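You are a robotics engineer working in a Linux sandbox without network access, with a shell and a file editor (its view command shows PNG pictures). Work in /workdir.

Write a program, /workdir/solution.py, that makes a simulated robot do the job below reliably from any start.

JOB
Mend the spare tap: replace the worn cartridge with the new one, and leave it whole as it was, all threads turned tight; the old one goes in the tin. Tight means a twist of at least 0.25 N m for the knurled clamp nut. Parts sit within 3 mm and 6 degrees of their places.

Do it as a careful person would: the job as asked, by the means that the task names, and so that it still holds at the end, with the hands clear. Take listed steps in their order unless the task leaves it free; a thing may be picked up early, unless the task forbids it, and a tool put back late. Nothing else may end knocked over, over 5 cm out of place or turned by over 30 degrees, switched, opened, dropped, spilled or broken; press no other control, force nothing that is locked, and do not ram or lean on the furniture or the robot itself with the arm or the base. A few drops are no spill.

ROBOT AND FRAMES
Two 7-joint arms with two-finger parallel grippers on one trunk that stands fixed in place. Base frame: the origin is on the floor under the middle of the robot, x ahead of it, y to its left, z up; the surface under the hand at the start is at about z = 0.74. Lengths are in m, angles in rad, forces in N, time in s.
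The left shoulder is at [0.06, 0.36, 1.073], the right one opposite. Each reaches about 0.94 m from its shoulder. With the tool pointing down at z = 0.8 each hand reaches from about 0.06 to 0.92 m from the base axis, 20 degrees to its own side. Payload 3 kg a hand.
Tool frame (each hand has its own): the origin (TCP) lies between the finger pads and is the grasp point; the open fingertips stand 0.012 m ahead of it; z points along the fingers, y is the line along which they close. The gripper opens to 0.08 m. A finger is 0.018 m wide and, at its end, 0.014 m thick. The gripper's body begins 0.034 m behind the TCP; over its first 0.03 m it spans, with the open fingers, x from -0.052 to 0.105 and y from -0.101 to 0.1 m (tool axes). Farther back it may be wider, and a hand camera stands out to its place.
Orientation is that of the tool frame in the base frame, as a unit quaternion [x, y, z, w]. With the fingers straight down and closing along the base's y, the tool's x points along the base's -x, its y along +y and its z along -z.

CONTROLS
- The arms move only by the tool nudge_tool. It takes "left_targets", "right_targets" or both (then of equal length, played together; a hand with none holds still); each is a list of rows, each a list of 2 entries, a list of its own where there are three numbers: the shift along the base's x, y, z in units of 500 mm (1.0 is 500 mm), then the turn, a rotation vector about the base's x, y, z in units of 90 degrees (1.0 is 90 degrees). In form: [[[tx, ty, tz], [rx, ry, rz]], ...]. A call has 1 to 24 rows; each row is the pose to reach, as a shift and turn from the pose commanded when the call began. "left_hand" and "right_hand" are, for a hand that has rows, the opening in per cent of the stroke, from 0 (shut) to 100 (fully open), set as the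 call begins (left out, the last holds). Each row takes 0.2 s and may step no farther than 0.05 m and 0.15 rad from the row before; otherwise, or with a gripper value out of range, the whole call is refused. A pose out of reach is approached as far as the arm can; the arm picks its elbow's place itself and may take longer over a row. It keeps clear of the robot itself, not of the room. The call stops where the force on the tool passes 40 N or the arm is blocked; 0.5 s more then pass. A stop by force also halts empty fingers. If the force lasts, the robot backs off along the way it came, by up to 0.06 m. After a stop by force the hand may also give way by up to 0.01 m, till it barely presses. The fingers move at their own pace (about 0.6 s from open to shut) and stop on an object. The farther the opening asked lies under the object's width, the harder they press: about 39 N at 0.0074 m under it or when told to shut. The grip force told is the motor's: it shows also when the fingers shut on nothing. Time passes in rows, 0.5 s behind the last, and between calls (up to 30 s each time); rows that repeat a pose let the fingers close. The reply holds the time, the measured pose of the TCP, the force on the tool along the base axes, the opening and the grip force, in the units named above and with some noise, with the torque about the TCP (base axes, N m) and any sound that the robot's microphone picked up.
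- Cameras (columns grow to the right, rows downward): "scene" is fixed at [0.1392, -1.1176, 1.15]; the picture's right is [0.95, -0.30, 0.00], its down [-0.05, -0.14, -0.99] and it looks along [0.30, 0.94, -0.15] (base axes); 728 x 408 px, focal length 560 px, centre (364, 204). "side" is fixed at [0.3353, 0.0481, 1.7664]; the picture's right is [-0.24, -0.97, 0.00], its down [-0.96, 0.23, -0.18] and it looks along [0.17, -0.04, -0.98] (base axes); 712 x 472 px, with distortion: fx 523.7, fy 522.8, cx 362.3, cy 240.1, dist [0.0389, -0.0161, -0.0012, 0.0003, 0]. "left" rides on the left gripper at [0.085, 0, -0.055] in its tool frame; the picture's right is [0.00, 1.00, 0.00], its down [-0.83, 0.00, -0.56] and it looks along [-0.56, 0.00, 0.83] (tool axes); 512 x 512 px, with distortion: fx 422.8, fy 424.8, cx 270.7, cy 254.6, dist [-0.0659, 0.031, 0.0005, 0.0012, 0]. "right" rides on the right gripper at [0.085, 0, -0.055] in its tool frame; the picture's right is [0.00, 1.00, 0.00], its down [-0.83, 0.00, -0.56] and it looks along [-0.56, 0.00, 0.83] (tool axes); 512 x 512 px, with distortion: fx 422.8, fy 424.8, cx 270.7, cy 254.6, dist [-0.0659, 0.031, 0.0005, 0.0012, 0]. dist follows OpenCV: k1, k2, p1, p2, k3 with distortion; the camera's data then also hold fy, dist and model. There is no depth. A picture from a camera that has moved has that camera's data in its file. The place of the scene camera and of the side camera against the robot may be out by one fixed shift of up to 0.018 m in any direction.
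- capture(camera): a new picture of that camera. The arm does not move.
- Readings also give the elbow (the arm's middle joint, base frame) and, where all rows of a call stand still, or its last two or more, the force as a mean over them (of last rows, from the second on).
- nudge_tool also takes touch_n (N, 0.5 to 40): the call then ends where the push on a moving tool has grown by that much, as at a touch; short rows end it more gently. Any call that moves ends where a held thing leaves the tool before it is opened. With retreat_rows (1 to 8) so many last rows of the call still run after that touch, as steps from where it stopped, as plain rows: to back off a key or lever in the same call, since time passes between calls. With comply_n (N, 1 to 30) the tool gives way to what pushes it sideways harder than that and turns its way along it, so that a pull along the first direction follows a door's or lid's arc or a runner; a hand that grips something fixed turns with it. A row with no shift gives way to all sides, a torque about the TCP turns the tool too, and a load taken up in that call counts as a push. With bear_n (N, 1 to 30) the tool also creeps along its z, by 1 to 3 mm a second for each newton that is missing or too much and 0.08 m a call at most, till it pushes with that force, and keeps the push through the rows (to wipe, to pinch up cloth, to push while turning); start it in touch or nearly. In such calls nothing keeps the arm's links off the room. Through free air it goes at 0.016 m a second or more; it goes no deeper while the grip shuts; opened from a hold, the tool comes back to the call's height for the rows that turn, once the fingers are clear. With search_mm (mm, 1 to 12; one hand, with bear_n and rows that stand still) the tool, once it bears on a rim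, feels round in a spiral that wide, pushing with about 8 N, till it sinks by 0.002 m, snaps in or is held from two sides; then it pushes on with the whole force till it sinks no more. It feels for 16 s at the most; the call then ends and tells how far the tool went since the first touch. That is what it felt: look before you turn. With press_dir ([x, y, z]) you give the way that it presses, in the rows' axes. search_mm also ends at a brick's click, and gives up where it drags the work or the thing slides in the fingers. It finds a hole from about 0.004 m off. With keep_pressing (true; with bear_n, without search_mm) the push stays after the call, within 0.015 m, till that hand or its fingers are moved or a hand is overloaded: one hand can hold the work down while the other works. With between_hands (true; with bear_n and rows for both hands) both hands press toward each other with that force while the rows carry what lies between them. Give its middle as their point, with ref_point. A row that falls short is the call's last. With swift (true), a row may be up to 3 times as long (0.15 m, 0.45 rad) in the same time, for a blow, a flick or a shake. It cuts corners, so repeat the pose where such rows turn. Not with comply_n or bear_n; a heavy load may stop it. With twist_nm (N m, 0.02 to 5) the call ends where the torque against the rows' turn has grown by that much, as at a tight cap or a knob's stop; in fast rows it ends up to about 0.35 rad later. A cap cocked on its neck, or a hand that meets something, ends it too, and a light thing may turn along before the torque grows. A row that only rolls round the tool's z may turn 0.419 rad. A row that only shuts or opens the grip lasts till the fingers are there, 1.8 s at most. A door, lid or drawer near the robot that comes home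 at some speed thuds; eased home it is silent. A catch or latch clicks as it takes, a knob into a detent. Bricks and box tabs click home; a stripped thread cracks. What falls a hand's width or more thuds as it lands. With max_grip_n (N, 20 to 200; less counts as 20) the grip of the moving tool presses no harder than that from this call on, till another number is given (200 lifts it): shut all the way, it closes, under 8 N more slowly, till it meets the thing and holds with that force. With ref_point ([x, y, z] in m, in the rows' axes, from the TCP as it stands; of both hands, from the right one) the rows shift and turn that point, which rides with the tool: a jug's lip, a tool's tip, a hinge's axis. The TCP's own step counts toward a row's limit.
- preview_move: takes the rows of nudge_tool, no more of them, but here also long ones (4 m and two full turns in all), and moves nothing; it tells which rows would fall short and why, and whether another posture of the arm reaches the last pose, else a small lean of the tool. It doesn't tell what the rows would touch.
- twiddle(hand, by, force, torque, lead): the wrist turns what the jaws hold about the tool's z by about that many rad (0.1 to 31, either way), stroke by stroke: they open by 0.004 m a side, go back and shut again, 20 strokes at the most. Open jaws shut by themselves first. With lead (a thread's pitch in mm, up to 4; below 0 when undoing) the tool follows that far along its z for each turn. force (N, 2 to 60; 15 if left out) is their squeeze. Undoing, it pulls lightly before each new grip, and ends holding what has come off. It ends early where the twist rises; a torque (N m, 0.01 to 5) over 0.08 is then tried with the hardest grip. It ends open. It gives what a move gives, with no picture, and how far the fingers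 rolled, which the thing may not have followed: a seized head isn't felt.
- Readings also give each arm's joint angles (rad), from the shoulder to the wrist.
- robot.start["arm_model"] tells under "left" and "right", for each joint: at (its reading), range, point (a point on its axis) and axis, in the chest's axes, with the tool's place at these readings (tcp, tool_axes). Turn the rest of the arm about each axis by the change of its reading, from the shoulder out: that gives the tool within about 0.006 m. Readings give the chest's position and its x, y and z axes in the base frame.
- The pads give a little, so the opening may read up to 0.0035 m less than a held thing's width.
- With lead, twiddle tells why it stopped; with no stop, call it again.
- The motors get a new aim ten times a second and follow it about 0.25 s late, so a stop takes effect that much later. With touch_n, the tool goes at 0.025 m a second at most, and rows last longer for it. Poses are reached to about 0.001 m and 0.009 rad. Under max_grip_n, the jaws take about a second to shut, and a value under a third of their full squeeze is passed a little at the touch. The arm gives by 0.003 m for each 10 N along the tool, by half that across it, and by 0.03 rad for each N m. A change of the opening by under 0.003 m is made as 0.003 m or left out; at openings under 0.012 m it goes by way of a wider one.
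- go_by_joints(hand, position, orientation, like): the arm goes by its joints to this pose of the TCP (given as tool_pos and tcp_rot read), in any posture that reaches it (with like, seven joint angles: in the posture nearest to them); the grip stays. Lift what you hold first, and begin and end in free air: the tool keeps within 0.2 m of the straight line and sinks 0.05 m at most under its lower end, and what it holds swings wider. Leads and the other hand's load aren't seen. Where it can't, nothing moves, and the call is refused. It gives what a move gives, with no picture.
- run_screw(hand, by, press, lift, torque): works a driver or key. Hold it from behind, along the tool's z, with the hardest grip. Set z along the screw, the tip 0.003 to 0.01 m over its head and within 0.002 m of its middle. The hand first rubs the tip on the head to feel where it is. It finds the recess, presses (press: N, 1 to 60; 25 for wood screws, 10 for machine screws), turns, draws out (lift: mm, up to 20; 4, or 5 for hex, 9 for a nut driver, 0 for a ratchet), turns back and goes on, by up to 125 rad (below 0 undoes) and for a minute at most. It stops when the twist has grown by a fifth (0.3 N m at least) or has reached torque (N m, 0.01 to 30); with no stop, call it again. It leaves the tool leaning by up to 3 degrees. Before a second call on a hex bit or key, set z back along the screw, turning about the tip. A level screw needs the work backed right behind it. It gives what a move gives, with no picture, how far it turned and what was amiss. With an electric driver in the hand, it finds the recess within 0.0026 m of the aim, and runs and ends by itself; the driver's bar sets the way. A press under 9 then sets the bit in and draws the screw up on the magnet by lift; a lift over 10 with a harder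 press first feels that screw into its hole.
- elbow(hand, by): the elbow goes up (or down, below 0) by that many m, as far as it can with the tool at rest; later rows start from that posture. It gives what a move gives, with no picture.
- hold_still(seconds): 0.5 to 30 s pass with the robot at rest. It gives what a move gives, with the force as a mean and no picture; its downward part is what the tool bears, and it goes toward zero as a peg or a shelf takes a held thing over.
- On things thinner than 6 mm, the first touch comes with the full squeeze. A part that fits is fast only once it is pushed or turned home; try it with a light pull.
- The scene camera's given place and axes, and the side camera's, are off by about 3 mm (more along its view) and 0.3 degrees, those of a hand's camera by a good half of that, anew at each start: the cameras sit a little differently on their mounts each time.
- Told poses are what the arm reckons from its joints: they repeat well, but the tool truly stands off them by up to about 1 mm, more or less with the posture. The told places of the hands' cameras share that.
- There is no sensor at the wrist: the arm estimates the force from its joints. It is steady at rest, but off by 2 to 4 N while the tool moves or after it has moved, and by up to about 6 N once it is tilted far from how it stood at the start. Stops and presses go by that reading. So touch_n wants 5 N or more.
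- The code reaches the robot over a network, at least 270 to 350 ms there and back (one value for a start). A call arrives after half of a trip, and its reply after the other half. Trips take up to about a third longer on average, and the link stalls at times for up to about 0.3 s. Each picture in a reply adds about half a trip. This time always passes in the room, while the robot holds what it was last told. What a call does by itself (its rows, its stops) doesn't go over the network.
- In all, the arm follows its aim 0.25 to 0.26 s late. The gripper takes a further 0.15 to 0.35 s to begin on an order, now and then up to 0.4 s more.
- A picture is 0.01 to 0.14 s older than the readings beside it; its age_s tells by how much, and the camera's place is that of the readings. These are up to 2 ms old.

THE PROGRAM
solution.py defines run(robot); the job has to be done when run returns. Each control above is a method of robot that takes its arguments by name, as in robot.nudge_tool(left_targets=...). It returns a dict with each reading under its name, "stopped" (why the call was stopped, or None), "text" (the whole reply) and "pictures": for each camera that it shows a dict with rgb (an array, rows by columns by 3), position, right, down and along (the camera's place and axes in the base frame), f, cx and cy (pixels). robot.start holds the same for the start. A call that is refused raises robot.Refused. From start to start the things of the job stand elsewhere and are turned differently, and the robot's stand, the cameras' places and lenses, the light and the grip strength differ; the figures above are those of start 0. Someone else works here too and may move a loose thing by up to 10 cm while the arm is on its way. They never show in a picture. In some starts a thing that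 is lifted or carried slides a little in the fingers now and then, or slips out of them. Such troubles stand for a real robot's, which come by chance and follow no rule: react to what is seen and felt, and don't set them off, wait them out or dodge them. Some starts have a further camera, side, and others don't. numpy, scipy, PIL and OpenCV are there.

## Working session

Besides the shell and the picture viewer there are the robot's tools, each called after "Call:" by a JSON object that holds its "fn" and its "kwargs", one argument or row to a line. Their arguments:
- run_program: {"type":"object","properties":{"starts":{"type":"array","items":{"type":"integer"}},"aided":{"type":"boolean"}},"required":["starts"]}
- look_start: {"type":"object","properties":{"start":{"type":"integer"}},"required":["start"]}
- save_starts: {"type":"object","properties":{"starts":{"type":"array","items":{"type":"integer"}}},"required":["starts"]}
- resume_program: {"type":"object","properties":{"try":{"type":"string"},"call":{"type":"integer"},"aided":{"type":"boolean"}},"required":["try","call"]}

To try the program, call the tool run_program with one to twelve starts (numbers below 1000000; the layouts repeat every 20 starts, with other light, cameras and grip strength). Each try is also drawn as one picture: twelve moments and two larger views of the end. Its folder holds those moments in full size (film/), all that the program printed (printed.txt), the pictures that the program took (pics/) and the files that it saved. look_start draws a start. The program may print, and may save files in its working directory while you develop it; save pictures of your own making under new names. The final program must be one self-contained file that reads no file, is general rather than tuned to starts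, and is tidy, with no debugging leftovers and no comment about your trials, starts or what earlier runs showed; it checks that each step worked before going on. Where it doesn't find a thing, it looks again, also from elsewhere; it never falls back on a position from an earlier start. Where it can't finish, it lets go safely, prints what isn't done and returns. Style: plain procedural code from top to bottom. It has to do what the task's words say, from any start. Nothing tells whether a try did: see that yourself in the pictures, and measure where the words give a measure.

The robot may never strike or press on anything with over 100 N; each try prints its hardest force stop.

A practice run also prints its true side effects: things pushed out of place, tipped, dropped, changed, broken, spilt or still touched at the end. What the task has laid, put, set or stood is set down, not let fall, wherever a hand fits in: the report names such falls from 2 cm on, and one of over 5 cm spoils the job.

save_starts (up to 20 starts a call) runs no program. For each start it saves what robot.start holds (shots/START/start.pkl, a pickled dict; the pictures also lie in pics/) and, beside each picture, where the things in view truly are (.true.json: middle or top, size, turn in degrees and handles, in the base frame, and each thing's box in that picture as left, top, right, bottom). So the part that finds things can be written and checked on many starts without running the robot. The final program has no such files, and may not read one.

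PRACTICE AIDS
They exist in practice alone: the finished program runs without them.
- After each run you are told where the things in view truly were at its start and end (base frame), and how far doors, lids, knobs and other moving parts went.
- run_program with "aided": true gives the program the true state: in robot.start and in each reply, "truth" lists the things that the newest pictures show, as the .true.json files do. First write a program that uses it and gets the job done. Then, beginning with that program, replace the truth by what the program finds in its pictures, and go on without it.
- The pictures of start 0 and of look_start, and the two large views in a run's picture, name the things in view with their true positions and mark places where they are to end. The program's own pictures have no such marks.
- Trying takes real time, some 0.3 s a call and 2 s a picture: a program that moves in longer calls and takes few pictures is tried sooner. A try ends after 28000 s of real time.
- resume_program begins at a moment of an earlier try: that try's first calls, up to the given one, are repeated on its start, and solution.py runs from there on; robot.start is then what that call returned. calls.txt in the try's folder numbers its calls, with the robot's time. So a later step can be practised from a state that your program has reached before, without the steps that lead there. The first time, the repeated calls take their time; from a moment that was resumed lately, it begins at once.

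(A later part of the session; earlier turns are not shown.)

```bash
def contrast(tensor, nx, ny):
    """The strength of edges that run at right angles to (nx, ny)."""
    xx, xy, yy = tensor[..., 0], tensor[..., 1], tensor[..., 2]
    square = np.maximum(xx * nx * nx + 2 * xy * nx * ny + yy * ny * ny, 0)
    return np.maximum(np.sqrt(square) - 1.5 * np.sqrt(np.maximum(xx + yy - square, 0)), 0)


def visible(view, shape, around):
    points, tangents = edges(shape, camera(view)[:3, 3], around)
    keep = in_sight(view, points)
    return points[keep], tangents[keep]


def probe(view, points, tangents, reach):
    """Where, and how clearly, the picture shows edges to either side of each model edge point."""
    pixels = project(view, points)
    normals = unit(project(view, points + 0.001 * tangents) - pixels)[:, ::-1] * [1, -1]
    steps = np.arange(-reach - 1, reach + 2.0)
    lines = pixels[:, None] + normals[:, None] * steps[:, None]
    tensor = sample(view['tensor'], lines)
    edge = contrast(tensor, normals[:, :1], normals[:, 1:]) / (tensor[..., 3].mean(1, keepdims=True) + 30)
    before, here, after = edge[:, :-2], edge[:, 1:-1], edge[:, 2:]
    peak = (here > before) & (here >= after) & (sample(view['valid'], lines)[:, 1:-1] > 0)
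    offsets = steps[1:-1] + peak * (after - before) / (2 * np.maximum(2 * here - before - after, 1e-9))
    return normals, offsets, peak * here ** 2 / (here ** 2 + FAINT ** 2)


def fit(shape, pose, views, slack, coarse, around=(), axes=np.eye(3), calibrate=False):
    """The pose at which the shape's edges best lie on those of the views.

    slack is the doubt in the shifts along and the turns about the axes, coarse the distance from which edges attract.
    With calibrate, the way the camera sits on its mount is fitted too.
    """
    doubt = np.maximum([*slack, *np.repeat([0.0018, 0.003], 3) * calibrate], 1e-6)
    basis = np.kron(np.diag([1, 1, 0, 0]), axes) + np.kron(np.diag([0, 0, 1, 1]), np.eye(3))
    prior = basis @ np.diag(doubt ** -2.0) @ basis.T
    total = np.zeros(12)
    for blur in coarse * 0.6 ** np.arange(7):
        centre = apply(pose @ shape[0]['pose'], shape[0]['points'].mean(0))
        rows = []
        for view in views:
            points, tangents = visible(view, placed(shape, pose), around)
            if len(points) < 8:
                continue
            eye, focal = camera(view), np.diag(view['matrix'])[:2]
            local = (points - eye[:3, 3]) @ eye[:3, :3]
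            sigma = np.clip(blur * focal[0] / local[:, 2].mean(), 0.7, 16)
            normals, offsets, strength = probe(view, points, tangents, int(2.5 * sigma + 1))
            slope = normals * focal / local[:, 2:]
            slope = np.c_[slope, -(slope * local[:, :2]).sum(1) / local[:, 2]]
            push = slope @ eye[:3, :3].T
            rows.append((np.c_[push, np.cross(points - centre, push), -slope, -np.cross(local, slope)], offsets, strength, sigma))
        step = np.zeros(12)
        for _ in range(4):
            normal, right = prior.copy(), -prior @ total
            for jacobian, offsets, strength, sigma in rows:
                share = strength * np.exp(-0.5 * ((offsets - (jacobian @ step)[:, None]) / sigma) ** 2)
                weight = 0.3 / (share.sum(1) + 0.15) / sigma ** 2
                normal += (jacobian.T * weight * share.sum(1)) @ jacobian
                right += jacobian.T @ (weight * (share * offsets).sum(1))
            step = np.linalg.solve(normal, right)
        total += step
        pose = frame(centre + step[:3], step[3:6]) @ frame(-centre) @ pose
        if calibrate:
            MOUNT[views[0]['hand']] = MOUNT[views[0]['hand']] @ frame(step[6:9], step[9:])
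    return pose


def support(shape, views, around=()):
    """How much of the shape's visible edges the views bear out, from 0 to 1."""
    found, count = 0.0, 25.0
    for view in views:
        points, tangents = visible(view, shape, around)
        if len(points):
            _, offsets, strength = probe(view, points, tangents, 3)
            found += (strength * np.exp(-0.5 * (offsets / 1.3) ** 2)).max(1).sum()
            count += len(points)
    return found / count


def merit(name, pose, views):
    """How well the thing at this pose agrees with the views, in edges and in colour."""
    shape, around = placed(SHAPE[name], pose), others(name)
    matching, pixels = 0, 1
    for view in views:
        points = visible(view, shape[:1], around)[0]
        if len(points) > 2:
            area = covered(view, points) & view['valid']
            matching, pixels = matching + (area & tint(name, view)).sum(), pixels + area.sum()
    return support(shape, views, around) * min(1, matching / pixels / 0.55)


def edge_maps(view, spread):
    """For each direction, a picture of how near each pixel is to an edge of that direction."""
    level = cv2.blur(view['light'], (9, 9)) + 30
    maps = []
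    for angle in BINS:
        square = (contrast(view['tensor'], np.float32(-np.sin(angle)), np.float32(np.cos(angle))) / level) ** 2
        edge = square / (square + np.float32(2 * FAINT) ** 2) * view['valid']
        wide = cv2.GaussianBlur(cv2.dilate(edge, np.ones((2 * spread + 1,) * 2, np.uint8)), (0, 0), spread * 0.7)
        maps.append((wide - 0.5 * cv2.blur(wide, (41, 41)) - 0.1) * view['valid'])
    return np.array(maps)


def scan(shape, poses, spots, views, count):
    """The best few among all the poses shifted to all the spots, by the edges that the views show there."""
    if not len(spots):
        return []
    tiles = np.unique(np.floor((spots - spots.min(0)) / 0.09), axis=0, return_inverse=True)[1].ravel()
    scores, seen = np.zeros((len(poses), len(spots))), np.full(len(spots), 0.5)
    for view in views:
        inside = in_sight(view, spots)
        if not inside.any():
            continue
        seen += inside
        eye, lens = camera(view)[:3, 3], view['matrix'] @ camera(view)[:3, :3].T
        maps = edge_maps(view, int(np.clip(0.8 / np.median(norm(spots[inside] - eye)), 2, 6)))
        for tile in np.unique(tiles[inside]):
            here = np.flatnonzero((tiles == tile) & inside)
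            centre = spots[here].mean(0)
            shifts = np.float32(lens @ (spots[here] - centre).T)[..., None]
            for i, pose in enumerate(poses):
                points, tangents = edges(placed(shape, frame(centre) @ pose), eye, most=120)
                way = project(view, points + 0.001 * tangents) - project(view, points)
                bins = np.round(np.arctan2(way[:, 1], way[:, 0]) / BINS[1]).astype(np.int32) % len(BINS)
                x, y, z = np.float32(lens @ (points - eye).T)[:, None] + shifts
                scores[i, here] += lookup(maps, x / z, y / z, bins).sum(1) / (len(points) + 10)
    scores /= seen
    best = []
    for _ in range(count):
        i, j = np.unravel_index(scores.argmax(), scores.shape)
        best.append(frame(spots[j]) @ poses[i])
        alike = [np.trace(pose[:3, :3].T @ poses[i][:3, :3]) > 2.6 for pose in poses]
        scores[np.ix_(alike, norm(spots - spots[j]) < 0.012)] = -1
    return best


def spots_near(point, span, heights=(0,), step=0.004):
    side = np.arange(-span, span + step / 2, step)
    return np.stack(np.meshgrid(point[0] + side, point[1] + side, TABLE + np.array(heights)), -1).reshape(-1, 3)


def likely(name, spots, views):
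    """Those spots at which the views show edges and the thing's colour."""
    votes = np.zeros(len(spots))
    above = spots + UP * min(HEIGHT[name] / 2, 0.02)
    for view in views:
        size = int(RADIUS[name] * 2.4 * view['matrix'][0, 0] / (camera(view)[2, 3] - TABLE)) | 1
        busy = cv2.blur(np.float32((view['sharp'] > 0.03) * view['valid']), (size, size)) > 4 / size
        coloured = cv2.blur(np.float32(tint(name, view)), (size // 2 | 1,) * 2) > 0.3
        votes += in_sight(view, above) * np.where(lookup(busy & coloured, *project(view, above).T), 1, -0.7)
    return spots[votes > 0]


def postures(name, leaning=False):
    """Poses in which the thing may rest on a top at the origin, with leaning also propped up on something."""
    if name == 'tin':
        return [turned(yaw) for yaw in np.arange(24) * np.pi / 24]
    if name == 'lever':
        tilts = [(0, 0), (0, 180), (-8, 90), (-8, -90)]
        tilts += [(pitch, roll + flip) for pitch, roll in ((15, 0), (-15, 0), (0, 25), (0, -25)) for flip in (0, 180)] * leaning
        poses = [turned(yaw, *np.radians(tilt)) for tilt in tilts for yaw in np.arange(48) * np.pi / 24]
    else:
        tilts = np.radians([0, 90, 180] + [18, 36, 54, 72, 108, 126, 144, 162] * leaning)
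        poses = [turned(yaw, tilt) for tilt in tilts for yaw in np.linspace(0, 2 * np.pi, 1 + int(23 * np.sin(tilt)), endpoint=False)]
    return [frame(-np.array([*middle(name, pose)[:2], rim_points(name, pose)[:, 2].min()])) @ pose for pose in poses]


def levelled(name, pose):
    """The pose, set exactly upright and on the bench where it nearly is."""
    if abs(pose[2, 2]) > np.cos(np.radians(3)):
        centre = middle(name, pose)
        pose = frame(centre, swing(pose[:3, 2], UP * np.sign(pose[2, 2]))) @ frame(-centre) @ pose
    gap = TABLE - rim_points(name, pose)[:, 2].min()
    return frame(UP * gap) @ pose if name == 'tin' or abs(gap) < 0.0025 else pose


def best_poses(name, poses, spots, views, count=6):
    """The fitted poses that explain the views best, with their merits, best first."""
    loose = name != 'tin'
    slack = (0.005, 0.005, 0.004 * loose, 0.15 * loose, 0.15 * loose, 0.15)
    found = []
    for pose in scan(SHAPE[name], poses, spots, views, count):
        pose = levelled(name, fit(SHAPE[name], pose, views, slack, 0.004, others(name)))
        points = rim_points(name, pose)
        sunk = min(distance(others(name), points).min(), points[:, 2].min() - TABLE) < -0.003
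        found.append((merit(name, pose, views) * (0.7 if sunk else 1), pose))
    return sorted(found, key=lambda entry: -entry[0])


def map_bench(views):
    """A map round the tap of how far each place is from things that are not known by shape, the bench's edge among them."""
    tap = WHERE['tap'][:3, 3]
    spots = spots_near(tap, 0.5, step=0.005)
    ring = np.abs(norm(spots - tap) - 0.13) < 0.06
    bare = np.min([distance(others(), spots + UP * z) for z in (0.01, 0.025, 0.05, 0.07)], 0) < 0.025
    bare |= np.abs(apply(np.linalg.inv(WHERE['tin']), spots)[:, :2]).max(1) < 0.05
    for hand in SIDE:
        readings = []
        for view in views:
            if view['hand'] == hand:
                layers = (view['valid'], cv2.dilate(view['sharp'], np.ones((7, 7), np.uint8)),
                          cv2.blur(view['warmth'], (5, 5)), cv2.blur(view['green'], (5, 5)))
                readings.append([lookup(layer, *project(view, spots).T) for layer in layers])
        valid, sharp, warmth, green = np.transpose(readings, (1, 0, 2))
        usual = (valid > 0) & ring
        warmth, green = warmth - np.median(warmth[usual]), green - np.median(green[usual])
        bare |= ((valid > 0) & (sharp < 0.04) & (warmth > -0.05) & (warmth < 0.2) & (np.abs(green) < 0.035)).any(0)
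    _, labels, stats, _ = cv2.connectedComponentsWithStats(np.uint8(~bare).reshape(201, 201))
    bare = np.uint8((labels == 0) | (stats[labels, cv2.CC_STAT_AREA] < 10))
    room = (cv2.distanceTransform(bare, cv2.DIST_L2, 5) - cv2.distanceTransform(1 - bare, cv2.DIST_L2, 5)) * 0.005
    STATE['map'] = room, spots[0]


def room(points):
    grid, corner = STATE['map']
    return lookup(grid, *((points - corner)[:, :2] / 0.005).T)


# ---------------------------------------------------------------- moving

def tool_pose(state):
    return frame(state[:3], (*state[3:5], 0)) @ turned(state[5]) @ DOWN


def state_of(pose, near):
    """The hand's state for a tool pose, with the yaw that is nearest to near."""
    lean = swing(-UP, pose[:3, 2])
    return np.array([*pose[:3, 3], *lean[:2], near + wrap(heading(frame(turn=-lean) @ pose @ DOWN) - near)])


def altered(state, x=None, y=None, z=None, yaw=None):
    return np.array([old if new is None else new for old, new in zip(state, (x, y, z, None, None, yaw))])


def shifted(state, shift, yaw=0.0):
    return state + [*shift, 0, 0, yaw]


def backed(state, length):
    """The state drawn back along the tool."""
    return shifted(state, -length * tool_pose(state)[:3, 2])


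def reading(hand, name):
    return STATE['reply'][f'{hand}_{name}']


def measured(hand):
    return frame(reading(hand, 'tool_pos'), Rot.from_quat(reading(hand, 'tcp_rot')).as_rotvec())


def from_shoulder(hand, point):
    return np.array([point[0] - 0.06, point[1] + 0.36 * SIDE[hand]])


def mid_yaw(hand, point):
    """The yaw at which the wrist is in the middle of its range."""
    x, y = from_shoulder(hand, point)
    return np.arctan2(y, x) + SIDE[hand] * np.radians(58)


def nearest_hand(point):
    return min(SIDE, key=lambda hand: norm(from_shoulder(hand, point)) + 0.03 * (norm(AIM[hand] - IDLE[hand]) < 0.05))


def rows_for(hand, states):
    start = tool_pose(AIM[hand])
    turns = [Rot.from_matrix(tool_pose(state)[:3, :3] @ start[:3, :3].T).as_rotvec() for state in states]
    return {f'{hand}_targets': [[((state[:3] - start[:3, 3]) / 0.5).tolist(), (turn / (np.pi / 2)).tolist()]
                                for state, turn in zip(states, turns)]}


def listen(reply):
    """Keep the readings, and whether the last push fit that was heard went home or came off."""
    STATE['reply'] = reply
    sounds = ' '.join(line for line in reply['text'].splitlines() if line.startswith('heard'))
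    if 'snap' in sounds or 'pop' in sounds:
        STATE['snapped'] = sounds.rfind('snap') > sounds.rfind('pop')


def move(hand, goal, step=0.04, turn=0.13, rest=0, opening=None, **limits):
    """Go straight to the goal; returns why the move was stopped, or None."""
    change = goal - AIM[hand]
    count = max(1, int(np.ceil(max(norm(change[:3]) / step, (norm(change[3:5]) + abs(change[5])) / turn))))
    states = [AIM[hand] + change * min(1, (i + 1) / count) for i in range(count + rest)]
    if opening is not None:
        limits[f'{hand}_hand'] = float(np.clip(opening / 0.08 * 100, 0, 100))
    most = min(24, int(5.4 / turn))
    for first in range(0, len(states), most):
        batch = states[first:first + most]
        listen(STATE['robot'].nudge_tool(**rows_for(hand, batch), **limits))
        why = STATE['reply']['stopped']
        here = state_of(measured(hand), (AIM[hand][5] + batch[-1][5]) / 2)
        if not why:
            AIM[hand] = batch[-1]
        elif "row's line" in why:
            way = batch[-1] - AIM[hand]
            AIM[hand] = AIM[hand] + way * np.clip((here - AIM[hand])[:3] @ way[:3] / (way[:3] @ way[:3] + 1e-12), 0, 1)
        else:
            AIM[hand] = here
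        for holder, held in list(HELD.items()):
            if reading(holder, 'grip_width') < held['width'] - 0.004:
                WHERE[held['name']] = measured(holder) @ HELD.pop(holder)['grip']
                raise Dropped(held['name'])
        if why:
            return why
    return None


def lower(hand, goal, step=0.005, force=10):
    """Move gently, ending at a touch."""
    return move(hand, goal, step, rest=1, touch_n=force)


def grip(hand, opening, force=100):
    move(hand, AIM[hand], opening=opening, max_grip_n=force)
    return reading(hand, 'grip_width')


def creep(hand, position, tolerance, tries=3):
    """Correct the aim till the tool's readings show it at the position, as seen from above."""
    for _ in range(tries):
        miss = (position - measured(hand)[:3, 3]) * [1, 1, 0]
        if norm(miss) < tolerance:
            break
        move(hand, shifted(AIM[hand], miss), rest=1)


def route(hand, goal):
    """Waypoints to the goal that pass over everything near the tap."""
    start = AIM[hand]
    if norm(goal[:2] - start[:2]) < 0.012 and norm(goal[3:] - start[3:]) < 0.1:
        return [start, altered(goal, z=start[2]), goal]
    points = hand_points(0.08)
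    if hand in HELD:
        points = np.vstack([points, rim_points(HELD[hand]['name'], HELD[hand]['grip'])])
    hang = max(state[2] - apply(tool_pose(state), points)[:, 2].min() for state in np.linspace(start, goal, 7))
    top = max([TABLE + 0.137] + [rim_points(name, pose)[:, 2].max() for name, pose in WHERE.items()])
    return [altered(state, z=max(state[2], top + 0.012 + hang)) for state in (start, goal)] + [goal]


def reachable(hand, *goals):
    states = [AIM[hand], *route(hand, goals[0]), *goals[1:]]
    states = [state for a, b in zip(states, states[1:]) for state in np.linspace(a, b, 5)[1:]]
    try:
        return 'every row is in reach' in STATE['robot'].preview_move(**rows_for(hand, states))['text']
    except STATE['robot'].Refused:
        return False


def travel(hand, goal, opening=None):
    """Up, across and down to the goal; returns why the way down was stopped, or None."""
    rise, over, _ = route(hand, goal)
    step = 0.03 if hand in HELD else 0.04
    if rise[2] > AIM[hand][2] + 0.001 and move(hand, rise, step):
        raise GiveUp('the arm was stopped on its way up')
    only_roll = norm((over - AIM[hand])[:5]) < 1e-6 and hand not in HELD
    if move(hand, over, step, 0.38 if only_roll else 0.13, rest=1, opening=opening):
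        raise GiveUp('the arm was stopped on its way')
    drift = state_of(measured(hand), over[5]) - over
    if norm(drift[:3]) > 0.002 or norm(drift[3:]) > 0.013:
        AIM[hand] = over + 0.8 * drift
        move(hand, over, rest=1)
    if abs(goal[2] - over[2]) < 0.001:
        return None
    return lower(hand, goal) if goal[2] < min(over[2], TABLE + 0.19) else move(hand, goal, step, rest=1)


def use(hand):
    """Take the other hand out of the way."""
    if norm(AIM[OTHER[hand]] - IDLE[OTHER[hand]]) > 0.05:
        travel(OTHER[hand], IDLE[OTHER[hand]])
    return hand


# ---------------------------------------------------------------- looking

def look(hand):
    picture = STATE['robot'].capture(camera=hand)['pictures'][hand]
    return make_view(picture, hand, measured(hand), reading(hand, 'grip_width'))


def past_load(view):
    """The view without the thing that its hand holds."""
    held = HELD.get(view['hand'])
    if not held:
        return view
    return masked(view, [apply(piece['pose'], piece['points']) for piece in placed(SHAPE[held['name']], view['tool'] @ held['grip'])])


def orbit(hand, point, height, count=4):
    """Views from all round, taken by rolling the hand over the point."""
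    way = from_shoulder(hand, point)
    x, y = point[:2] - way * max(0, 1 - (REACH - 0.03) / norm(way))
    yaws = mid_yaw(hand, (x, y)) + np.linspace(-2, 2, count)
    views = []
    for yaw in sorted(yaws, reverse=bool(AIM[hand][5] > yaws.mean())):
        if travel(use(hand), np.array([x, y, TABLE + height, 0, 0, yaw])):
            raise GiveUp('the hand met something where it wanted to look')
        views.append(past_load(look(hand)))
    return views


def track(name, views):
    """Correct the thing's place by the views; false if it is not about where it was thought to be."""
    slack = (0.004, 0.004, 0.0002, 0.002, 0.002, 0.1 if name in ('lever', 'tin') or abs(WHERE[name][2, 2]) < 0.9 else 0)
    pose = fit(SHAPE[name], WHERE[name], views, slack, 0.003, others(name))
    if merit(name, pose, views) < SURE:
        return False
    WHERE[name] = pose
    return True


def search(name, views=()):
    """Find the thing wherever and however it lies, beginning with the views at hand."""
    tap = WHERE['tap'][:3, 3]
    last = WHERE.pop(name, WHERE['tap'])[:3, 3]
    places = [last, tap] + [tap + [x, y, 0] for x in (-0.13, 0.1) for y in (-0.15, 0.15)]
    for place in places:
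        views = views or orbit(nearest_hand(place), place, 0.3)
        spots = likely(name, spots_near(place, 0.3), views)
        guesses = best_poses(name, postures(name), spots, views)
        if name != 'tin':
            guesses += best_poses(name, postures(name), spots_near(tap, 0.012, np.arange(0.064, 0.142, 0.004)), views, 3)
        tried = []
        for score, guess in sorted(guesses, key=lambda entry: -entry[0]):
            centre = middle(name, guess)
            if score < 0.12 or len(tried) == 2 or any(norm(centre - other) < 0.03 for other in tried):
                continue
            tried.append(centre)
            points = rim_points(name, guess)
            close = orbit(nearest_hand(centre), centre, max(0.2, points[:, 2].max() - TABLE + 0.06), 3)
            foot = max(0, points[:, 2].min() - TABLE - 0.016)
            spots = spots_near(centre, 0.024, [0] if name == 'tin' else foot + np.arange(0, 0.04, 0.004))
            for leaning, enough in ((False, 0.52), (True, SURE)):
                score, pose = best_poses(name, postures(name, leaning), spots, close)[0]
                if score > enough:
                    WHERE[name] = pose
                    return
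        views = ()
    raise GiveUp(f'the {LABEL[name]} was not found')


def confirm(name, hand):
    """Look whether the thing is where it is thought to be, and search for it if not."""
    if not track(name, [past_load(look(hand))]):
        search(name)


def look_in_hand(hand):
    """Measure how the held thing sits in the fingers; returns the view and the thing's pose."""
    held, view = HELD[hand], look(hand)
    name, tool = held['name'], view['tool']
    slack = (0.002, 0.0004, 0.004, 0.004, 0.05, 0.05 * (name == 'lever'))
    poses = [fit(SHAPE[name], tool @ frame(UP * slide) @ held['grip'], [view], slack, 0.002, axes=tool[:3, :3]) for slide in (0, 0.006)]
    score, pose = max(((merit(name, pose, [view]), pose) for pose in poses), key=lambda entry: entry[0])
    if score > SURE:
        held['grip'] = np.linalg.inv(tool) @ pose
    return view, tool @ held['grip']


def on_tap(name):
    """Whether the part is upright on the tap's axis, and over or in what carries it."""
    pose = WHERE[name]
    return norm((pose - WHERE['tap'])[:2, 3]) < 0.003 and pose[2, 2] > 0.99 and pose[2, 3] < TABLE + SEAT[name] + 0.007


def tap_seen(views, without=()):
    """The pose of the tap as these views show it, going by the parts on it too."""
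    names = ['tap'] + [name for name in SEAT if name in WHERE and name not in without and on_tap(name)]
    shape = [piece for name in names for piece in placed(SHAPE[name], WHERE[name])]
    return fit(shape, np.eye(4), views, (0.001, 0.001, 0.0006, 0.001, 0.001, 0.01), 0.0015, others(*names)) @ WHERE['tap']


def survey():
    """Find the tap, calibrate both cameras on it, then find the tin and the new cartridge and map the bench."""
    whole = SHAPE['tap'] + [piece for name in ('dome', 'lever') for piece in placed(SHAPE[name], frame(UP * SEAT[name]))]
    views = []
    for x, y, yaw in ((0.4, 0.19, 0.6), (0.34, 0.24, 0.0), (0.55, 0.24, 1.4)):
        for hand, side in SIDE.items():
            travel(hand, np.array([x, -side * y, 1.1, 0, 0, side * yaw]), 0.08)
            views.append(look(hand))
        spots = likely('tap', spots_near((0.55, 0), 0.36), views)
        poses = [fit(whole, pose, views, (0.005, 0.005, 0, 0, 0, 0.2), 0.005)
                 for pose in scan(whole, [turned(yaw) for yaw in np.arange(24) * np.pi / 12], spots, views, 4)]
        tap = max(poses, key=lambda pose: support(placed(whole, pose), views), default=None)
        if poses and support(placed(whole, tap), views) > SURE:
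            break
    else:
        raise GiveUp('the tap was not found')
    for hand in sorted(SIDE, key=lambda hand: -norm(from_shoulder(hand, tap[:3, 3]))):
        far, close = orbit(hand, tap[:3, 3], 0.3), orbit(hand, tap[:3, 3], 0.19, 3)
        tap = fit(whole, tap, far + close, (0.005, 0.005, 0, 0, 0, 0.03), 0.003, calibrate=True)
        if support(placed(whole, tap), far + close) < SURE:
            raise GiveUp('the tap does not look as it should')
        views += far
    WHERE['tap'] = tap
    WHERE.update({name: tap @ frame(UP * SEAT[name]) for name in ('worn', 'nut', 'dome', 'lever')})
    if not track('lever', close):
        search('lever')
    STATE['lever yaw'] = heading(WHERE['lever'])
    for name in ('new', 'tin'):
        found = best_poses(name, postures(name)[:1 if name == 'new' else None], likely(name, spots_near(tap[:3, 3], 0.32), views), views, 3)
        if found and found[0][0] > SURE:
            WHERE[name] = found[0][1]
        else:
            search(name, views)
    map_bench(views)


# ---------------------------------------------------------------- choosing grips and places

def crowding(points, shape, floor=TABLE):
    """A cost for how near the points come to the shape and to unknown things; infinite if they touch."""
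    gaps = np.array([distance([piece], points).min() for piece in shape] + [points[:, 2].min() - floor])
    if gaps.min() < 0.001:
        return np.inf
    unknown = (room(points) + 0.25 * (points[:, 2] - TABLE)).min()
    return (np.maximum(0, 1 - gaps / 0.02) ** 2).sum() + 0.5 * np.clip(1 - unknown / 0.025, 0, 2) ** 2


def strain(hand, pose):
    """The hand's state for a tool pose, and a cost for how awkward it is."""
    centre = mid_yaw(hand, pose[:3, 3])
    state = state_of(pose, centre)
    reach = norm(from_shoulder(hand, pose[:3, 3] - 0.2 * pose[:3, 2]))
    if abs(state[5] - centre) > 2.4 or reach > REACH + 0.06:
        return state, np.inf
    wrist = (state[5] - centre + SIDE[hand] * 0.6) / np.pi
    return state, 0.3 * wrist ** 2 + 0.5 * norm(state[3:5]) + reach + 5 * max(0, reach - 0.68)


def grasp(name, spin, pitch):
    """The tool's pose in the part's frame and the width that it meets; at pitch 0 it comes from the part's top."""
    if name in CARTRIDGES:
        height, width = (GRIP[name], STEM) if abs(pitch) < 0.9 else (0.022, 2 * RADIUS[name])
    else:
        height, width = HEIGHT[name] / 2 + (GRIP[name] - HEIGHT[name] / 2) * np.cos(pitch), 2 * RADIUS[name]
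    return frame(UP * height) @ turned(spin, pitch) @ DOWN, width


def spins(name):
    return np.radians([base + extra for base in (0, 180) for extra in (0, 17, -17, 34, -34)] if name == 'lever' else np.arange(0, 360, 15))


def opening_for(width):
    return min(0.08, max(width + PLAY, 0.03))


def first_reachable(options, length, alone=True):
    """Of (cost, hand, state, ...) options the cheapest that its hand can approach from so far back."""
    for option in sorted((option for option in options if option[0] < np.inf), key=lambda option: option[0])[:25]:
        _, hand, state, *_ = option
        if reachable(use(hand) if alone else hand, backed(state, length), state):
            return option
    return None


def plan_grasp(name):
    """The hand, its state and the part's width for the best grip on the part as it lies."""
    pose, shape, options = WHERE[name], others(), []
    if name != 'lever':
        pose = frame(pose[:3, 3]) @ turned(np.arctan2(pose[1, 2], pose[0, 2]), angle_between(UP, pose[:3, 2]))
    pitches = {'lever': (-15, 0, 15, 30, 45), 'new': range(-135, 46, 15), 'worn': range(-135, 136, 15)}.get(name, range(-15, 91, 15))
    for pitch in np.radians([*pitches, 165, 180, 195, 210, 225]):
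        for spin in spins(name):
            hold, width = grasp(name, spin, pitch)
            tool = pose @ hold
            if tool[2, 2] > -0.62:
                continue
            points = hand_points(opening_for(width))
            cost = max(crowding(apply(tool @ frame(-UP * back), points), shape) for back in (0, 0.025))
            cost += 1.5 * (abs(np.sin(pitch)) > 0.1) + 0.3 * abs(np.sin(pitch)) * (pitch < 0)
            if name == 'lever':
                cost += 0.4 * (np.cos(spin) * np.cos(pitch) < 0) + (0.5 if np.cos(pitch) > 0 else -3) * abs(np.sin(spin))
            for hand in SIDE:
                state, awkward = strain(hand, tool)
                options.append((cost + awkward + 0.05 * (norm(AIM[hand] - IDLE[hand]) < 0.05), hand, state, width))
    option = first_reachable(options, 0.04)
    if not option:
        raise GiveUp(f'there is no room to grip the {LABEL[name]} where it lies')
    return option[1:]


def pitch_in_hand(hand):
    x, _, z = HELD[hand]['grip'][:3, 2]
    return np.arctan2(x, -z)


def free_spots(name):
    """Places on the bench that are well away from everything, best first."""
    tap = WHERE['tap'][:3, 3]
    spots = spots_near(tap, 0.2, step=0.01)
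    gap = np.min([distance(others(), spots + UP * z) for z in (0.005, 0.025, 0.05, 0.07)] + [room(spots) - 0.015], 0)
    score = np.minimum(gap, 0.085) - 0.1 * norm(spots - tap) - (norm(spots - tap) > 0.2) - (gap < RADIUS[name] + 0.008)
    score -= in_tin(spots)
    return [(20 * (score.max() - score[i]), spots[i]) for i in np.argsort(-score)[:40:2] if score[i] > -0.5]


def in_tin(points):
    return (np.abs(apply(np.linalg.inv(WHERE['tin']), points)[..., :2]) < [0.052, 0.042]).all(-1)


def plan_set_down(hand):
    """The hand's state that rests the held part on the bench, as upright as can be, or the worn cartridge in the tin."""
    name, pitch = HELD[hand]['name'], pitch_in_hand(hand)
    period = np.pi / 2 if name == 'worn' else np.pi
    lean = np.clip(pitch - period * np.round(pitch / period * 0.95), -0.82, 0.82) if abs(pitch) < 2 else wrap(pitch - np.pi)
    spots = [(0, WHERE['tin'][:3, 3] + UP * 0.004)] if name == 'worn' else free_spots(name)
    shape, points, options = others(), hand_points(opening_for(HELD[hand]['width'])), []
    for yaw in np.radians(np.arange(0, 360, 15)) + heading(WHERE['tin']):
        tool = turned(yaw, lean * (abs(lean) > 0.03)) @ DOWN
        part = rim_points(name, tool @ HELD[hand]['grip'])
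        foot = np.array([*middle(name, tool @ HELD[hand]['grip'])[:2], part[:, 2].min()])
        for cost, spot in spots:
            state, awkward = strain(hand, frame(spot - foot) @ tool)
            if awkward < np.inf:
                cost += crowding(apply(tool, points) + spot - foot, shape) + crowding(part + spot - foot, shape, 0)
                if name == 'lever':
                    gap = np.minimum(distance(shape, part + spot - foot), room(part + spot - foot)).min()
                    cost += 20 * max(0, 0.05 - gap)
                options.append((cost + awkward, hand, state))
    option = first_reachable(options, 0.02)
    return option and option[2]


# ---------------------------------------------------------------- handling

def close_on(hand, name, width):
    """Shut the fingers; whether they met something of the width expected."""
    return abs(grip(hand, 0, 22 if name == 'dome' else 100) - width + 0.001) < 0.003


def take_hold(hand, name):
    HELD[hand] = dict(name=name, grip=np.linalg.inv(measured(hand)) @ WHERE.pop(name), width=reading(hand, 'grip_width'))


def reach_for(name):
    """Bring a hand to the part and shut it; returns the hand."""
    for _ in range(7):
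        hand, goal, width = plan_grasp(name)
        hold = np.linalg.inv(WHERE[name]) @ tool_pose(goal)
        back = apply(np.linalg.inv(tool_pose(goal)), rim_points(name, WHERE[name]))[:, 2].min()
        missed = travel(hand, backed(goal, 0.026 - back), opening_for(width)) or not track(name, [look(hand)])
        if not missed:
            exact = state_of(WHERE[name] @ hold, goal[5])
            if norm(exact[:3] - goal[:3]) > 0.006:
                continue
            move(hand, shifted(AIM[hand], exact[:3] - goal[:3], exact[5] - goal[5]))
            missed = lower(hand, exact) or not track(name, [look(hand)])
        if not missed:
            seen = (WHERE[name] @ hold)[:3, 3]
            missed = norm(seen - exact[:3]) > 0.004
        if not missed:
            creep(hand, seen, 0.0008)
            if close_on(hand, name, width):
                return hand
            grip(hand, opening_for(width))
        move(hand, backed(AIM[hand], 0.04), 0.01)
        search(name)
    raise GiveUp(f'the {LABEL[name]} could not be gripped')


def wind_back(hand, yaw):
    grip(hand, 2 * RADIUS['nut'] + 0.012)
    move(hand, altered(AIM[hand], yaw=yaw), turn=0.38)
    grip(hand, 0, 200)


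def turn_nut(hand, angle, turn, **limits):
    """Turn the gripped nut, following its thread; returns why the turn ended early, or None."""
    before = AIM[hand][5]
    why = move(hand, shifted(AIM[hand], UP * PITCH * angle / (2 * np.pi), angle), turn=turn, **limits)
    height = WHERE['nut'][2, 3] + PITCH * (AIM[hand][5] - before) / (2 * np.pi)
    WHERE['nut'] = WHERE['tap'] @ frame(UP * (np.clip(height - TABLE, SEAT['nut'], SEAT['nut'] + 0.0047)))
    return why


def comes_free(hand):
    """Pull lightly; whether what the hand grips comes along."""
    start, height = AIM[hand], measured(hand)[2, 3]
    move(hand, shifted(start, UP * 0.004), 0.002, rest=2)
    if measured(hand)[2, 3] > height + 0.0025:
        WHERE['nut'] = frame(UP * (measured(hand)[2, 3] - height)) @ WHERE['nut']
        return True
    move(hand, start)
    return False


def unscrew(hand):
    for _ in range(10):
        if WHERE['nut'][2, 3] > TABLE + SEAT['nut'] + 0.003 and comes_free(hand):
            return
        wind_back(hand, mid_yaw(hand, AIM[hand]) - STROKE / 2)
        turn_nut(hand, STROKE, 0.38)
    raise GiveUp('the clamp nut does not come off its thread')


def pick_up(name):
    """Grip the part and draw it clear of what it sits on; returns the hand."""
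    for _ in range(3):
        hand = reach_for(name)
        if name == 'nut' and on_tap(name):
            unscrew(hand)
        take_hold(hand, name)
        if not move(hand, backed(AIM[hand], 0.04), 0.005):
            look_in_hand(hand)
            return hand
        let_go(hand)
        search(name)
    raise GiveUp(f'the {LABEL[name]} is stuck')


def clings(hand, name):
    """Whether the part has gone along with one of the opened fingers."""
    view = look(hand)
    tool = view['tool']
    poses = [fit(SHAPE[name], frame(tool[:3, 1] * aside) @ WHERE[name], [view], (0.002, 0.002, 0.002, 0.02, 0.02, 0), 0.002, others(name))
             for aside in (0, PLAY / 2, -PLAY / 2)]
    pose = max(poses, key=lambda pose: merit(name, pose, [view]))
    return merit(name, pose, [view]) > SURE and abs((pose - WHERE[name])[:3, 3] @ tool[:3, 1]) > 0.004


def let_go(hand, length=0.05):
    """Open the fingers and draw them back from the part."""
    held = HELD.pop(hand)
    name = held['name']
    WHERE[name] = levelled(name, measured(hand) @ held['grip'])
    for _ in range(4):
        grip(hand, opening_for(held['width']))
        if name != 'dome' or abs(WHERE[name][2, 2]) < 0.99 or not clings(hand, name):
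            break
        grip(hand, held['width'] - 0.005, 20)
    move(hand, backed(AIM[hand], length), 0.01, rest=1)


def set_down(hand):
    """Stand the held part on a free place of the bench, or put the worn cartridge in the tin."""
    name = HELD[hand]['name']
    hover = 0.036 if name == 'worn' else 0.02
    for _ in range(4):
        goal = plan_set_down(hand)
        if goal is None:
            raise GiveUp(f'there is no place in reach to put the {LABEL[name]}')
        blocked = travel(hand, shifted(goal, UP * hover))
        view, pose = look_in_hand(hand)
        if name == 'worn' and not blocked:
            tin = WHERE['tin']
            blocked = not track('tin', [past_load(view)]) or norm((WHERE['tin'] - tin)[:3, 3]) > 0.008
        if not blocked:
            floor = TABLE + 0.004 * (name == 'worn')
            lower(hand, shifted(AIM[hand], UP * (floor - 0.005 - rim_points(name, pose)[:, 2].min())), 0.003, 7)
            if rim_points(name, look_in_hand(hand)[1])[:, 2].min() < floor + 0.004:
                let_go(hand)
                confirm(name, hand)
                return
        move(hand, shifted(AIM[hand], UP * 0.03), 0.01)
        for other in [other for other in LABEL if other in WHERE and WHERE[other][2, 3] < TABLE + 0.04]:
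            if not track(other, orbit(hand, WHERE[other][:3, 3], 0.27, 2)):
                search(other)
    raise GiveUp(f'the {LABEL[name]} could not be set down')


def hand_over(giver):
    """Pass the held part to the other hand, which takes it by its top; returns that hand."""
    name, taker = HELD[giver]['name'], OTHER[giver]
    lying = frame((0.42, -0.04 * SIDE[giver], 1.04), (-SIDE[giver] * np.pi / 2, 0, 0)) @ frame(-UP * HEIGHT[name] / 2)
    tools = [lying @ turned(spin) @ np.linalg.inv(HELD[giver]['grip']) for spin in np.radians(np.arange(0, 360, 15))]
    states = [state_of(tool, 0.0) for tool in tools]
    option = first_reachable([(norm(state[3:5]) + 0.3 * abs(state[5] - SIDE[giver] * 0.8), giver, state) for state in states], 0)
    if not option or travel(giver, option[2]):
        raise GiveUp(f'the {LABEL[name]} cannot be held out to the other hand')
    pose = look_in_hand(giver)[1]
    shape = placed([block(*box) for box in hand_boxes(HELD[giver]['width'])], measured(giver))
    options = []
    for spin in spins(name):
        hold, width = grasp(name, spin, 0)
        state = state_of(pose @ hold, 0.0)
        gap = distance(shape, apply(pose @ hold, hand_points(width))).min()
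        options.append((abs(state[5] - SIDE[taker] * 0.4) - 600 * min(gap, 0.012) if gap > -0.001 else np.inf, taker, state))
    option = first_reachable(options, 0.1, alone=False)
    if not option:
        raise GiveUp(f'the other hand cannot take the {LABEL[name]}')
    goal = option[2]
    travel(taker, backed(goal, 0.1), opening_for(width))
    move(taker, backed(goal, 0.045), 0.02, rest=1)
    view = look(taker)
    seen = fit(SHAPE[name], pose, [view], (0.002, 0.002, 0.002, 0.02, 0.02, 0.02), 0.003, shape)
    if lower(taker, shifted(goal, middle(name, seen) - middle(name, pose)), force=14) or not close_on(taker, name, width):
        grip(taker, opening_for(width))
        move(taker, backed(goal, 0.1), 0.02)
        return giver
    opening = opening_for(HELD.pop(giver)['width'])
    WHERE[name] = seen
    take_hold(taker, name)
    grip(giver, opening)
    move(giver, backed(AIM[giver], 0.11), 0.015)
    look_in_hand(use(taker))
    return taker


def fetch(name):
    """Get the part into a hand so that it hangs straight below it; returns the hand."""
    for _ in range(5):
        hand = pick_up(name)
        pitch = abs(pitch_in_hand(hand))
        if pitch > (0.9 if name == 'new' else 2.95):
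            hand = hand_over(hand)
        foot = HELD[hand]['grip'][:3, 3]
        if abs(pitch_in_hand(hand)) < 0.1 and abs(foot[0]) < 0.008:
            return hand
        set_down(hand)
    raise GiveUp(f'the {LABEL[name]} could not be stood upright')


def put_on(hand):
    """Lower the held part onto its place on the tap and let it go; false if it would not go on."""
    name = HELD[hand]['name']
    tap, held = WHERE['tap'][:3, 3], HELD[hand]
    centre, lean = mid_yaw(hand, tap), pitch_in_hand(hand)
    yaw = np.clip(AIM[hand][5], centre - 2, centre + 2)
    if name == 'lever':
        yaw = centre + wrap(STATE['lever yaw'] - heading(DOWN @ held['grip']) - centre)
    tool = turned(yaw, lean * (abs(lean) > 0.025)) @ DOWN
    if travel(use(hand), state_of(frame(tap + UP * ENTRY[name] - (tool @ held['grip'])[:3, 3]) @ tool, yaw)):
        return False
    seat = TABLE + SEAT[name] + 0.0045 * (name == 'nut')
    for attempt in range(4):
        for _ in range(4):
            view, pose = look_in_hand(hand)
            miss = (tap_seen([past_load(view)]) - pose)[:3, 3] * [1, 1, 0]
            twist = wrap(STATE['lever yaw'] - heading(pose)) * (name == 'lever')
            if norm(miss) < 0.0005 and abs(twist) < 0.02:
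                break
            move(hand, shifted(AIM[hand], miss, twist), rest=1)
        for _ in range(2):
            lower(hand, shifted(AIM[hand], UP * (seat - 0.004 - pose[2, 3])), 0.003)
            pose = look_in_hand(hand)[1]
            if pose[2, 3] < seat + 0.003:
                let_go(hand)
                WHERE[name] = frame((*tap[:2], seat), UP * heading(pose))
                return True
            move(hand, shifted(AIM[hand], -UP * 0.004), 0.002, rest=1)
            pose = measured(hand) @ held['grip']
        move(hand, shifted(AIM[hand], UP * (TABLE + ENTRY[name] + 0.002 - pose[2, 3])), 0.005, rest=1)
    return False


def cartridge_offset(hand):
    """Where the tap's axis is by this hand's reckoning, and how far the new cartridge stands off it."""
    views = orbit(hand, WHERE['tap'][:3, 3], 0.165)
    tap = tap_seen(views, ('new',))
    pose = fit(CARTRIDGE, tap @ frame(UP * SEAT['new']), views, (0.001, 0.001, 0.001, 0.002, 0.002, 0), 0.0012, others('new'))
    if merit('new', pose, views) < SURE or abs((pose - tap)[2, 3] - SEAT['new']) > 0.0025:
        return tap[:3, 3], None
    return tap[:3, 3], (apply(pose, UP * 0.055) - apply(tap, UP * 0.12)) * [1, 1, 0]


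def centre_cartridge():
    """Stand the loose cartridge in the middle of its bore, where the lever will fit it; false if it is not seated there."""
    hand = nearest_hand(WHERE['tap'][:3, 3])
    for attempt in range(6):
        axis, offset = cartridge_offset(hand)
        if offset is None or norm(offset) < 0.00022 + 0.00003 * attempt:
            return offset is not None
        centre = mid_yaw(hand, axis)
        yaw = centre + wrap(2 * (np.arctan2(offset[0], -offset[1]) - centre)) / 2
        goal = np.array([*axis[:2], TABLE + SEAT['new'] + GRIP['new'], 0, 0, yaw])
        travel(hand, goal, 0.022)
        closing = tool_pose(goal)[:3, 1]
        for _ in range(12):
            miss = (axis - measured(hand)[:3, 3]) @ closing
            if abs(miss) < 0.00012:
                break
            move(hand, shifted(AIM[hand], 0.6 * miss * closing), rest=1)
        grip(hand, 0, 20)
        grip(hand, 0.022)
    return True


def screw_on():
    """Turn the nut down its thread till it is tight; whether it is, and seated."""
    hand = reach_for('nut')
    move(hand, shifted(AIM[hand], -UP * 0.0015))
    for _ in range(9):
        wind_back(hand, mid_yaw(hand, AIM[hand]) + STROKE / 2)
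        if turn_nut(hand, -STROKE, 0.2, twist_nm=TIGHT):
            break
    for _ in range(5):
        turn_nut(hand, -0.04, 0.02, rest=3)
        twist = reading(hand, 'ft_torque')[2]
        if twist > TIGHT:
            break
    grip(hand, opening_for(2 * RADIUS['nut']))
    move(hand, backed(AIM[hand], 0.045), 0.01)
    views = orbit(hand, WHERE['tap'][:3, 3], 0.165, 3)
    tap = tap_seen(views, ('nut',))
    pose = fit(SHAPE['nut'], WHERE['nut'], views, (0.001, 0.001, 0.003, 0.03, 0.03, 0), 0.002, others('nut'))
    height = (pose - tap)[2, 3]
    WHERE['nut'] = WHERE['tap'] @ frame(UP * height)
    return twist > 0.35 and merit('nut', pose, views) > SURE and height < SEAT['nut'] + 0.0015


def clamp():
    """Tighten the nut on a cartridge that stands in the middle."""
    for attempt in range(4):
        if not screw_on():
            return False
        offset = cartridge_offset(nearest_hand(WHERE['tap'][:3, 3]))[1]
        if attempt == 3 or offset is not None and norm(offset) < 0.0004:
            break
        hand = reach_for('nut')
        wind_back(hand, mid_yaw(hand, AIM[hand]) - STROKE / 2)
        turn_nut(hand, STROKE / 2, 0.2)
        grip(hand, opening_for(2 * RADIUS['nut']))
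        centre_cartridge()
    return True


def press_home(name):
    """Push the dome or the lever down with the fingertips till it snaps; whether it did and sits as it should."""
    tap = WHERE['tap'][:3, 3]
    hand, top = use(nearest_hand(tap)), TABLE + SEAT[name] + HEIGHT[name] + 0.012
    above = np.array([*tap[:2], top + 0.02, 0, 0, heading(WHERE['tap'])])
    above[5] = np.clip(above[5], mid_yaw(hand, tap) - 2, mid_yaw(hand, tap) + 2)
    travel(hand, above, 0.012 if name == 'lever' else 0.028)
    for _ in range(2):
        lower(hand, altered(AIM[hand], z=top - 0.011), 0.0015, 28)
        move(hand, altered(AIM[hand], z=top + 0.02), 0.005, rest=1)
        if STATE['snapped']:
            break
    grip(hand, 0.08)
    views = orbit(hand, tap, 0.19, 3)
    pose = fit(SHAPE[name], WHERE[name], views, (0.001, 0.001, 0.002, 0.05, 0.05, 0.1 * (name == 'lever')), 0.002, others(name))
    if merit(name, pose, views) < SURE:
        search(name)
        return False
    WHERE[name] = levelled(name, pose)
    twist = wrap(heading(pose) - STATE['lever yaw']) * (name == 'lever')
    return STATE['snapped'] and pose[2, 3] < TABLE + SEAT[name] + 0.002 and pose[2, 2] > np.cos(0.045) and abs(twist) < 0.06


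# ---------------------------------------------------------------- the job

def out_of_the_way(name):
    points = rim_points(name, WHERE[name])
    low = points[:, 2].min() < TABLE + 0.008
    if name == 'worn':
        return low and in_tin(middle(name, WHERE[name]))
    return low and distance(others(name), points).min() > 0.005 and not in_tin(points).any()


def lay_aside(name):
    """Take the part off the tap and put it on the bench, or the worn cartridge in the tin."""
    for _ in range(8):
        if out_of_the_way(name):
            return
        try:
            set_down(pick_up(name))
        except Dropped as lost:
            recover(*lost.args)
    raise GiveUp(f'the {LABEL[name]} could not be put aside')


def fit_on(name):
    """Put the part on the tap and make it fast."""
    fasten = {'new': centre_cartridge, 'nut': clamp}.get(name, lambda: press_home(name))
    ready = False
    for _ in range(8):
        try:
            if not ready:
                hand = fetch(name)
                STATE['snapped'] = False
                if not put_on(hand):
                    set_down(hand)
                    continue
            if fasten():
                return
            ready = False
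            search(name)
        except Dropped as lost:
            recover(*lost.args)
            ready = name != 'lever' and on_tap(name)
    raise GiveUp(f'the {LABEL[name]} could not be made fast')


def recover(name):
    """After a part has slipped from the fingers: lift the hands clear and find it."""
    for hand in SIDE:
        if norm(AIM[hand][3:5]) > 1:
            move(hand, backed(AIM[hand], 0.1), 0.02)
    WHERE[name] = frame((*WHERE[name][:2, 3], TABLE))
    for hand in SIDE:
        if norm(AIM[hand] - IDLE[hand]) > 0.05:
            move(hand, altered(AIM[hand], z=max(AIM[hand][2], TABLE + 0.3)), 0.03)
            grip(hand, 0.08)
    search(name)


def withdraw():
    """Put down what the hands hold, and take them out of the way."""
    for hand in SIDE:
        try:
            if hand in HELD:
                set_down(hand)
        except (Dropped, GiveUp):
            if hand in HELD:
                lower(hand, altered(AIM[hand], z=TABLE))
                let_go(hand)
    for hand in sorted(SIDE, key=lambda hand: -norm(AIM[hand] - IDLE[hand])):
        grip(hand, max(reading(hand, 'grip_width'), min(0.08, reading(hand, 'grip_width') + PLAY)))
        travel(hand, IDLE[hand])


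def run(robot):
    for table in (STATE, HELD, WHERE):
        table.clear()
    STATE.update(robot=robot, reply=robot.start, snapped=False)
    for hand in SIDE:
        AIM[hand], MOUNT[hand] = state_of(measured(hand), 0.0), np.eye(4)
    steps = [(f'take off the {LABEL[name]}', lay_aside, name) for name in ('lever', 'dome', 'nut')]
    steps += [('put the worn cartridge in the tin', lay_aside, 'worn')]
    steps += [(f'fit the {LABEL[name]}', fit_on, name) for name in ('new', 'nut', 'dome', 'lever')]
    try:
        survey()
        while steps:
            _, action, name = steps[0]
            action(name)
            steps.pop(0)
        print('The tap is mended, and the worn cartridge is in the tin.')
    except (GiveUp, Dropped, robot.Refused) as trouble:
        print(f'Stopped: {trouble}. Not done: {", ".join(step[0] for step in steps)}.')
    try:
        withdraw()
    except (GiveUp, Dropped, robot.Refused) as trouble:
        print(f'The hands could not be taken out of the way: {trouble}.')
E
cat > dev/dbg.py <<'E'


# ======== debugging add-on
import pickle, time, traceback
np.set_printoptions(suppress=True, precision=4, linewidth=200)
_N = {'lever': 'spare tap lever', 'dome': 'dome cover', 'nut': 'knurled clamp nut', 'worn': 'worn cartridge', 'new': 'new cartridge', 'tin': 'tin'}
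_D = dict(n=0, truth={}, depth=0, log=open('log.txt', 'w'))
def _p(*a): print('  ' * _D['depth'], *a, file=_D['log'], flush=True)
def _pose(P): return '%s tilt %.1f yaw %.1f' % (np.round(P[:3, 3], 4), np.degrees(angle_between(UP, P[:3, 2])), np.degrees(heading(P)))
def _true(name):
    t = _D['truth'].get(_N.get(name))
    return '' if not t else 'TRUE %s foot %.3f tilt %s yaw %s' % (t['centre'], t['foot_top_z'][0], t['tilt'], t['yaw'] + 90)
def _fmt(x):
    if isinstance(x, np.ndarray): return _pose(x) if x.shape == (4, 4) else str(np.round(x, 4)) if x.size < 8 else 'arr%s' % (x.shape,)
    if isinstance(x, dict): return 'v%s' % x.get('n', '')
    if isinstance(x, (list, tuple)): return '[' + ', '.join(_fmt(y) for y in x[:6]) + (' ..%d' % len(x) if len(x) > 6 else '') + ']'
    if isinstance(x, float): return '%.4f' % x
    return str(x)
def _wrap(name, enter=True, after=None):
    f = globals()[name]
    def g(*a, **k):
        if enter: _p('>', name, *[_fmt(x) for x in a], 't=%.0f' % STATE['reply']['time_s'])
        _D['depth'] += enter; t = time.process_time()
        try: r = f(*a, **k)
        except Exception as e:
            _p('!! %s in %s: %s' % (type(e).__name__, name, e)); raise
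        finally: _D['depth'] -= enter
        _p('<' if enter else '=', name, *([] if enter else [_fmt(x) for x in a[:1]]), '->', _fmt(r), after(a, r) if after else '', 'cpu %.1f' % (time.process_time() - t) if time.process_time() - t > 1 else '')
        return r
    globals()[name] = g
_move = move
def move(hand, goal, *a, **k):
    try: return _move(hand, goal, *a, **k)
    finally:
        r = STATE['reply']; e = state_of(measured(hand), AIM[hand][5]) - AIM[hand]
        extra = [l for l in r['text'].split('\n') if not l.startswith(('left_', 'right_', 'time_s', 'chest')) and 'joints allow' not in l and 'as was asked' not in l]
        _p('mv', hand[0], np.round(AIM[hand], 4), 'e', np.round(e[:3] * 1000, 1), np.round(np.degrees(e[3:]), 1), 'F', r[hand + '_force'], 'Tz', r[hand + '_ft_torque'][2], 'w', r[hand + '_grip_width'], 'j7', r[hand + '_joint angles'][6], *(['!!'] + [x[:110] for x in extra] if extra else []))
def look(hand):
    r = STATE['robot'].capture(camera=hand); pic = r['pictures'][hand]
    for t in r.get('truth', []): _D['truth'][t['name']] = t
    _D['n'] += 1
    v = make_view(pic, hand, measured(hand), reading(hand, 'grip_width')); v['n'] = _D['n']
    pickle.dump(dict(pic=dict(pic, rgb=None), png=cv2.imencode('.png', pic['rgb'])[1], truth=r.get('truth', []), hand=hand, tool=measured(hand), w=reading(hand, 'grip_width'),
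                     WHERE=WHERE, HELD=HELD, MOUNT=MOUNT, AIM=AIM, t=STATE['reply']['time_s'], extra={k: STATE[k] for k in STATE if k not in ('robot', 'reply', 'map')}), open('v%03d.pkl' % _D['n'], 'wb'))
    return v
_merit = merit
def merit(name, pose, views):
    _D['merit'] = m = _merit(name, pose, views); _D['merits'] = _D.get('merits', [])[-1:] + [round(float(m), 2)]
    return m
_map = map_bench
def map_bench(views):
    _map(views); pickle.dump(STATE['map'], open('map.pkl', 'wb'))
    for h in SIDE: _p('MOUNT', h, np.round(MOUNT[h][:3, 3] * 1000, 1), np.round(np.degrees(Rot.from_matrix(MOUNT[h][:3, :3]).as_rotvec()), 2))
    for n in WHERE: _p(n, _pose(WHERE[n]), _true(n))
for _n in 'survey lay_aside fit_on recover pick_up reach_for unscrew set_down hand_over fetch put_on centre_cartridge screw_on clamp press_home withdraw let_go'.split(): _wrap(_n)
_wrap('search', after=lambda a, r: '%s %s' % (_pose(WHERE[a[0]]), _true(a[0])))
_wrap('track', False, lambda a, r: 'v%d merit %.2f %s %s' % (_D['n'], _D['merit'], _pose(WHERE[a[0]]), _true(a[0])))
_wrap('look_in_hand', False, lambda a, r: 'merit %s grip %s pitch %.1f %s' % (_D['merits'], np.round(HELD[a[0]]['grip'][:3, 3] * 1000, 1), np.degrees(pitch_in_hand(a[0])), _true(HELD[a[0]]['name'])))
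for _n in 'best_poses plan_grasp plan_set_down tap_seen clings reachable'.split(): _wrap(_n, False)
_wrap('cartridge_offset', False, lambda a, r: 'merit %.2f off %s' % (_D['merit'], None if r[1] is None else np.round(r[1] * 1000, 2)))
_run = run
def run(robot):
    try: _run(robot)
    except Exception:
        _p(traceback.format_exc()); print(traceback.format_exc()[-900:])
E
cat > build.sh <<'E'
#!/bin/sh
# build.sh [extra files]: clean program plus add-ons
cd /workdir; cat dev/main.py "$@" > solution.py; python3 -c "import ast;ast.parse(open('solution.py').read())"; wc -l solution.py
E
chmod +x build.sh; ./build.sh dev/dbg.py; cd /tmp && time python3 -c "
import sys; sys.path.insert(0,'/workdir/dev'); import main; print(len(main.hand_points(.06)))"; python3 -m pyflakes /workdir/dev/main.py 2>&1 | head
```

```text
1382 solution.py
1923
python3.13: No module named pyflakes
real	0m0.926s
user	0m0.560s
sys	0m0.215s
```

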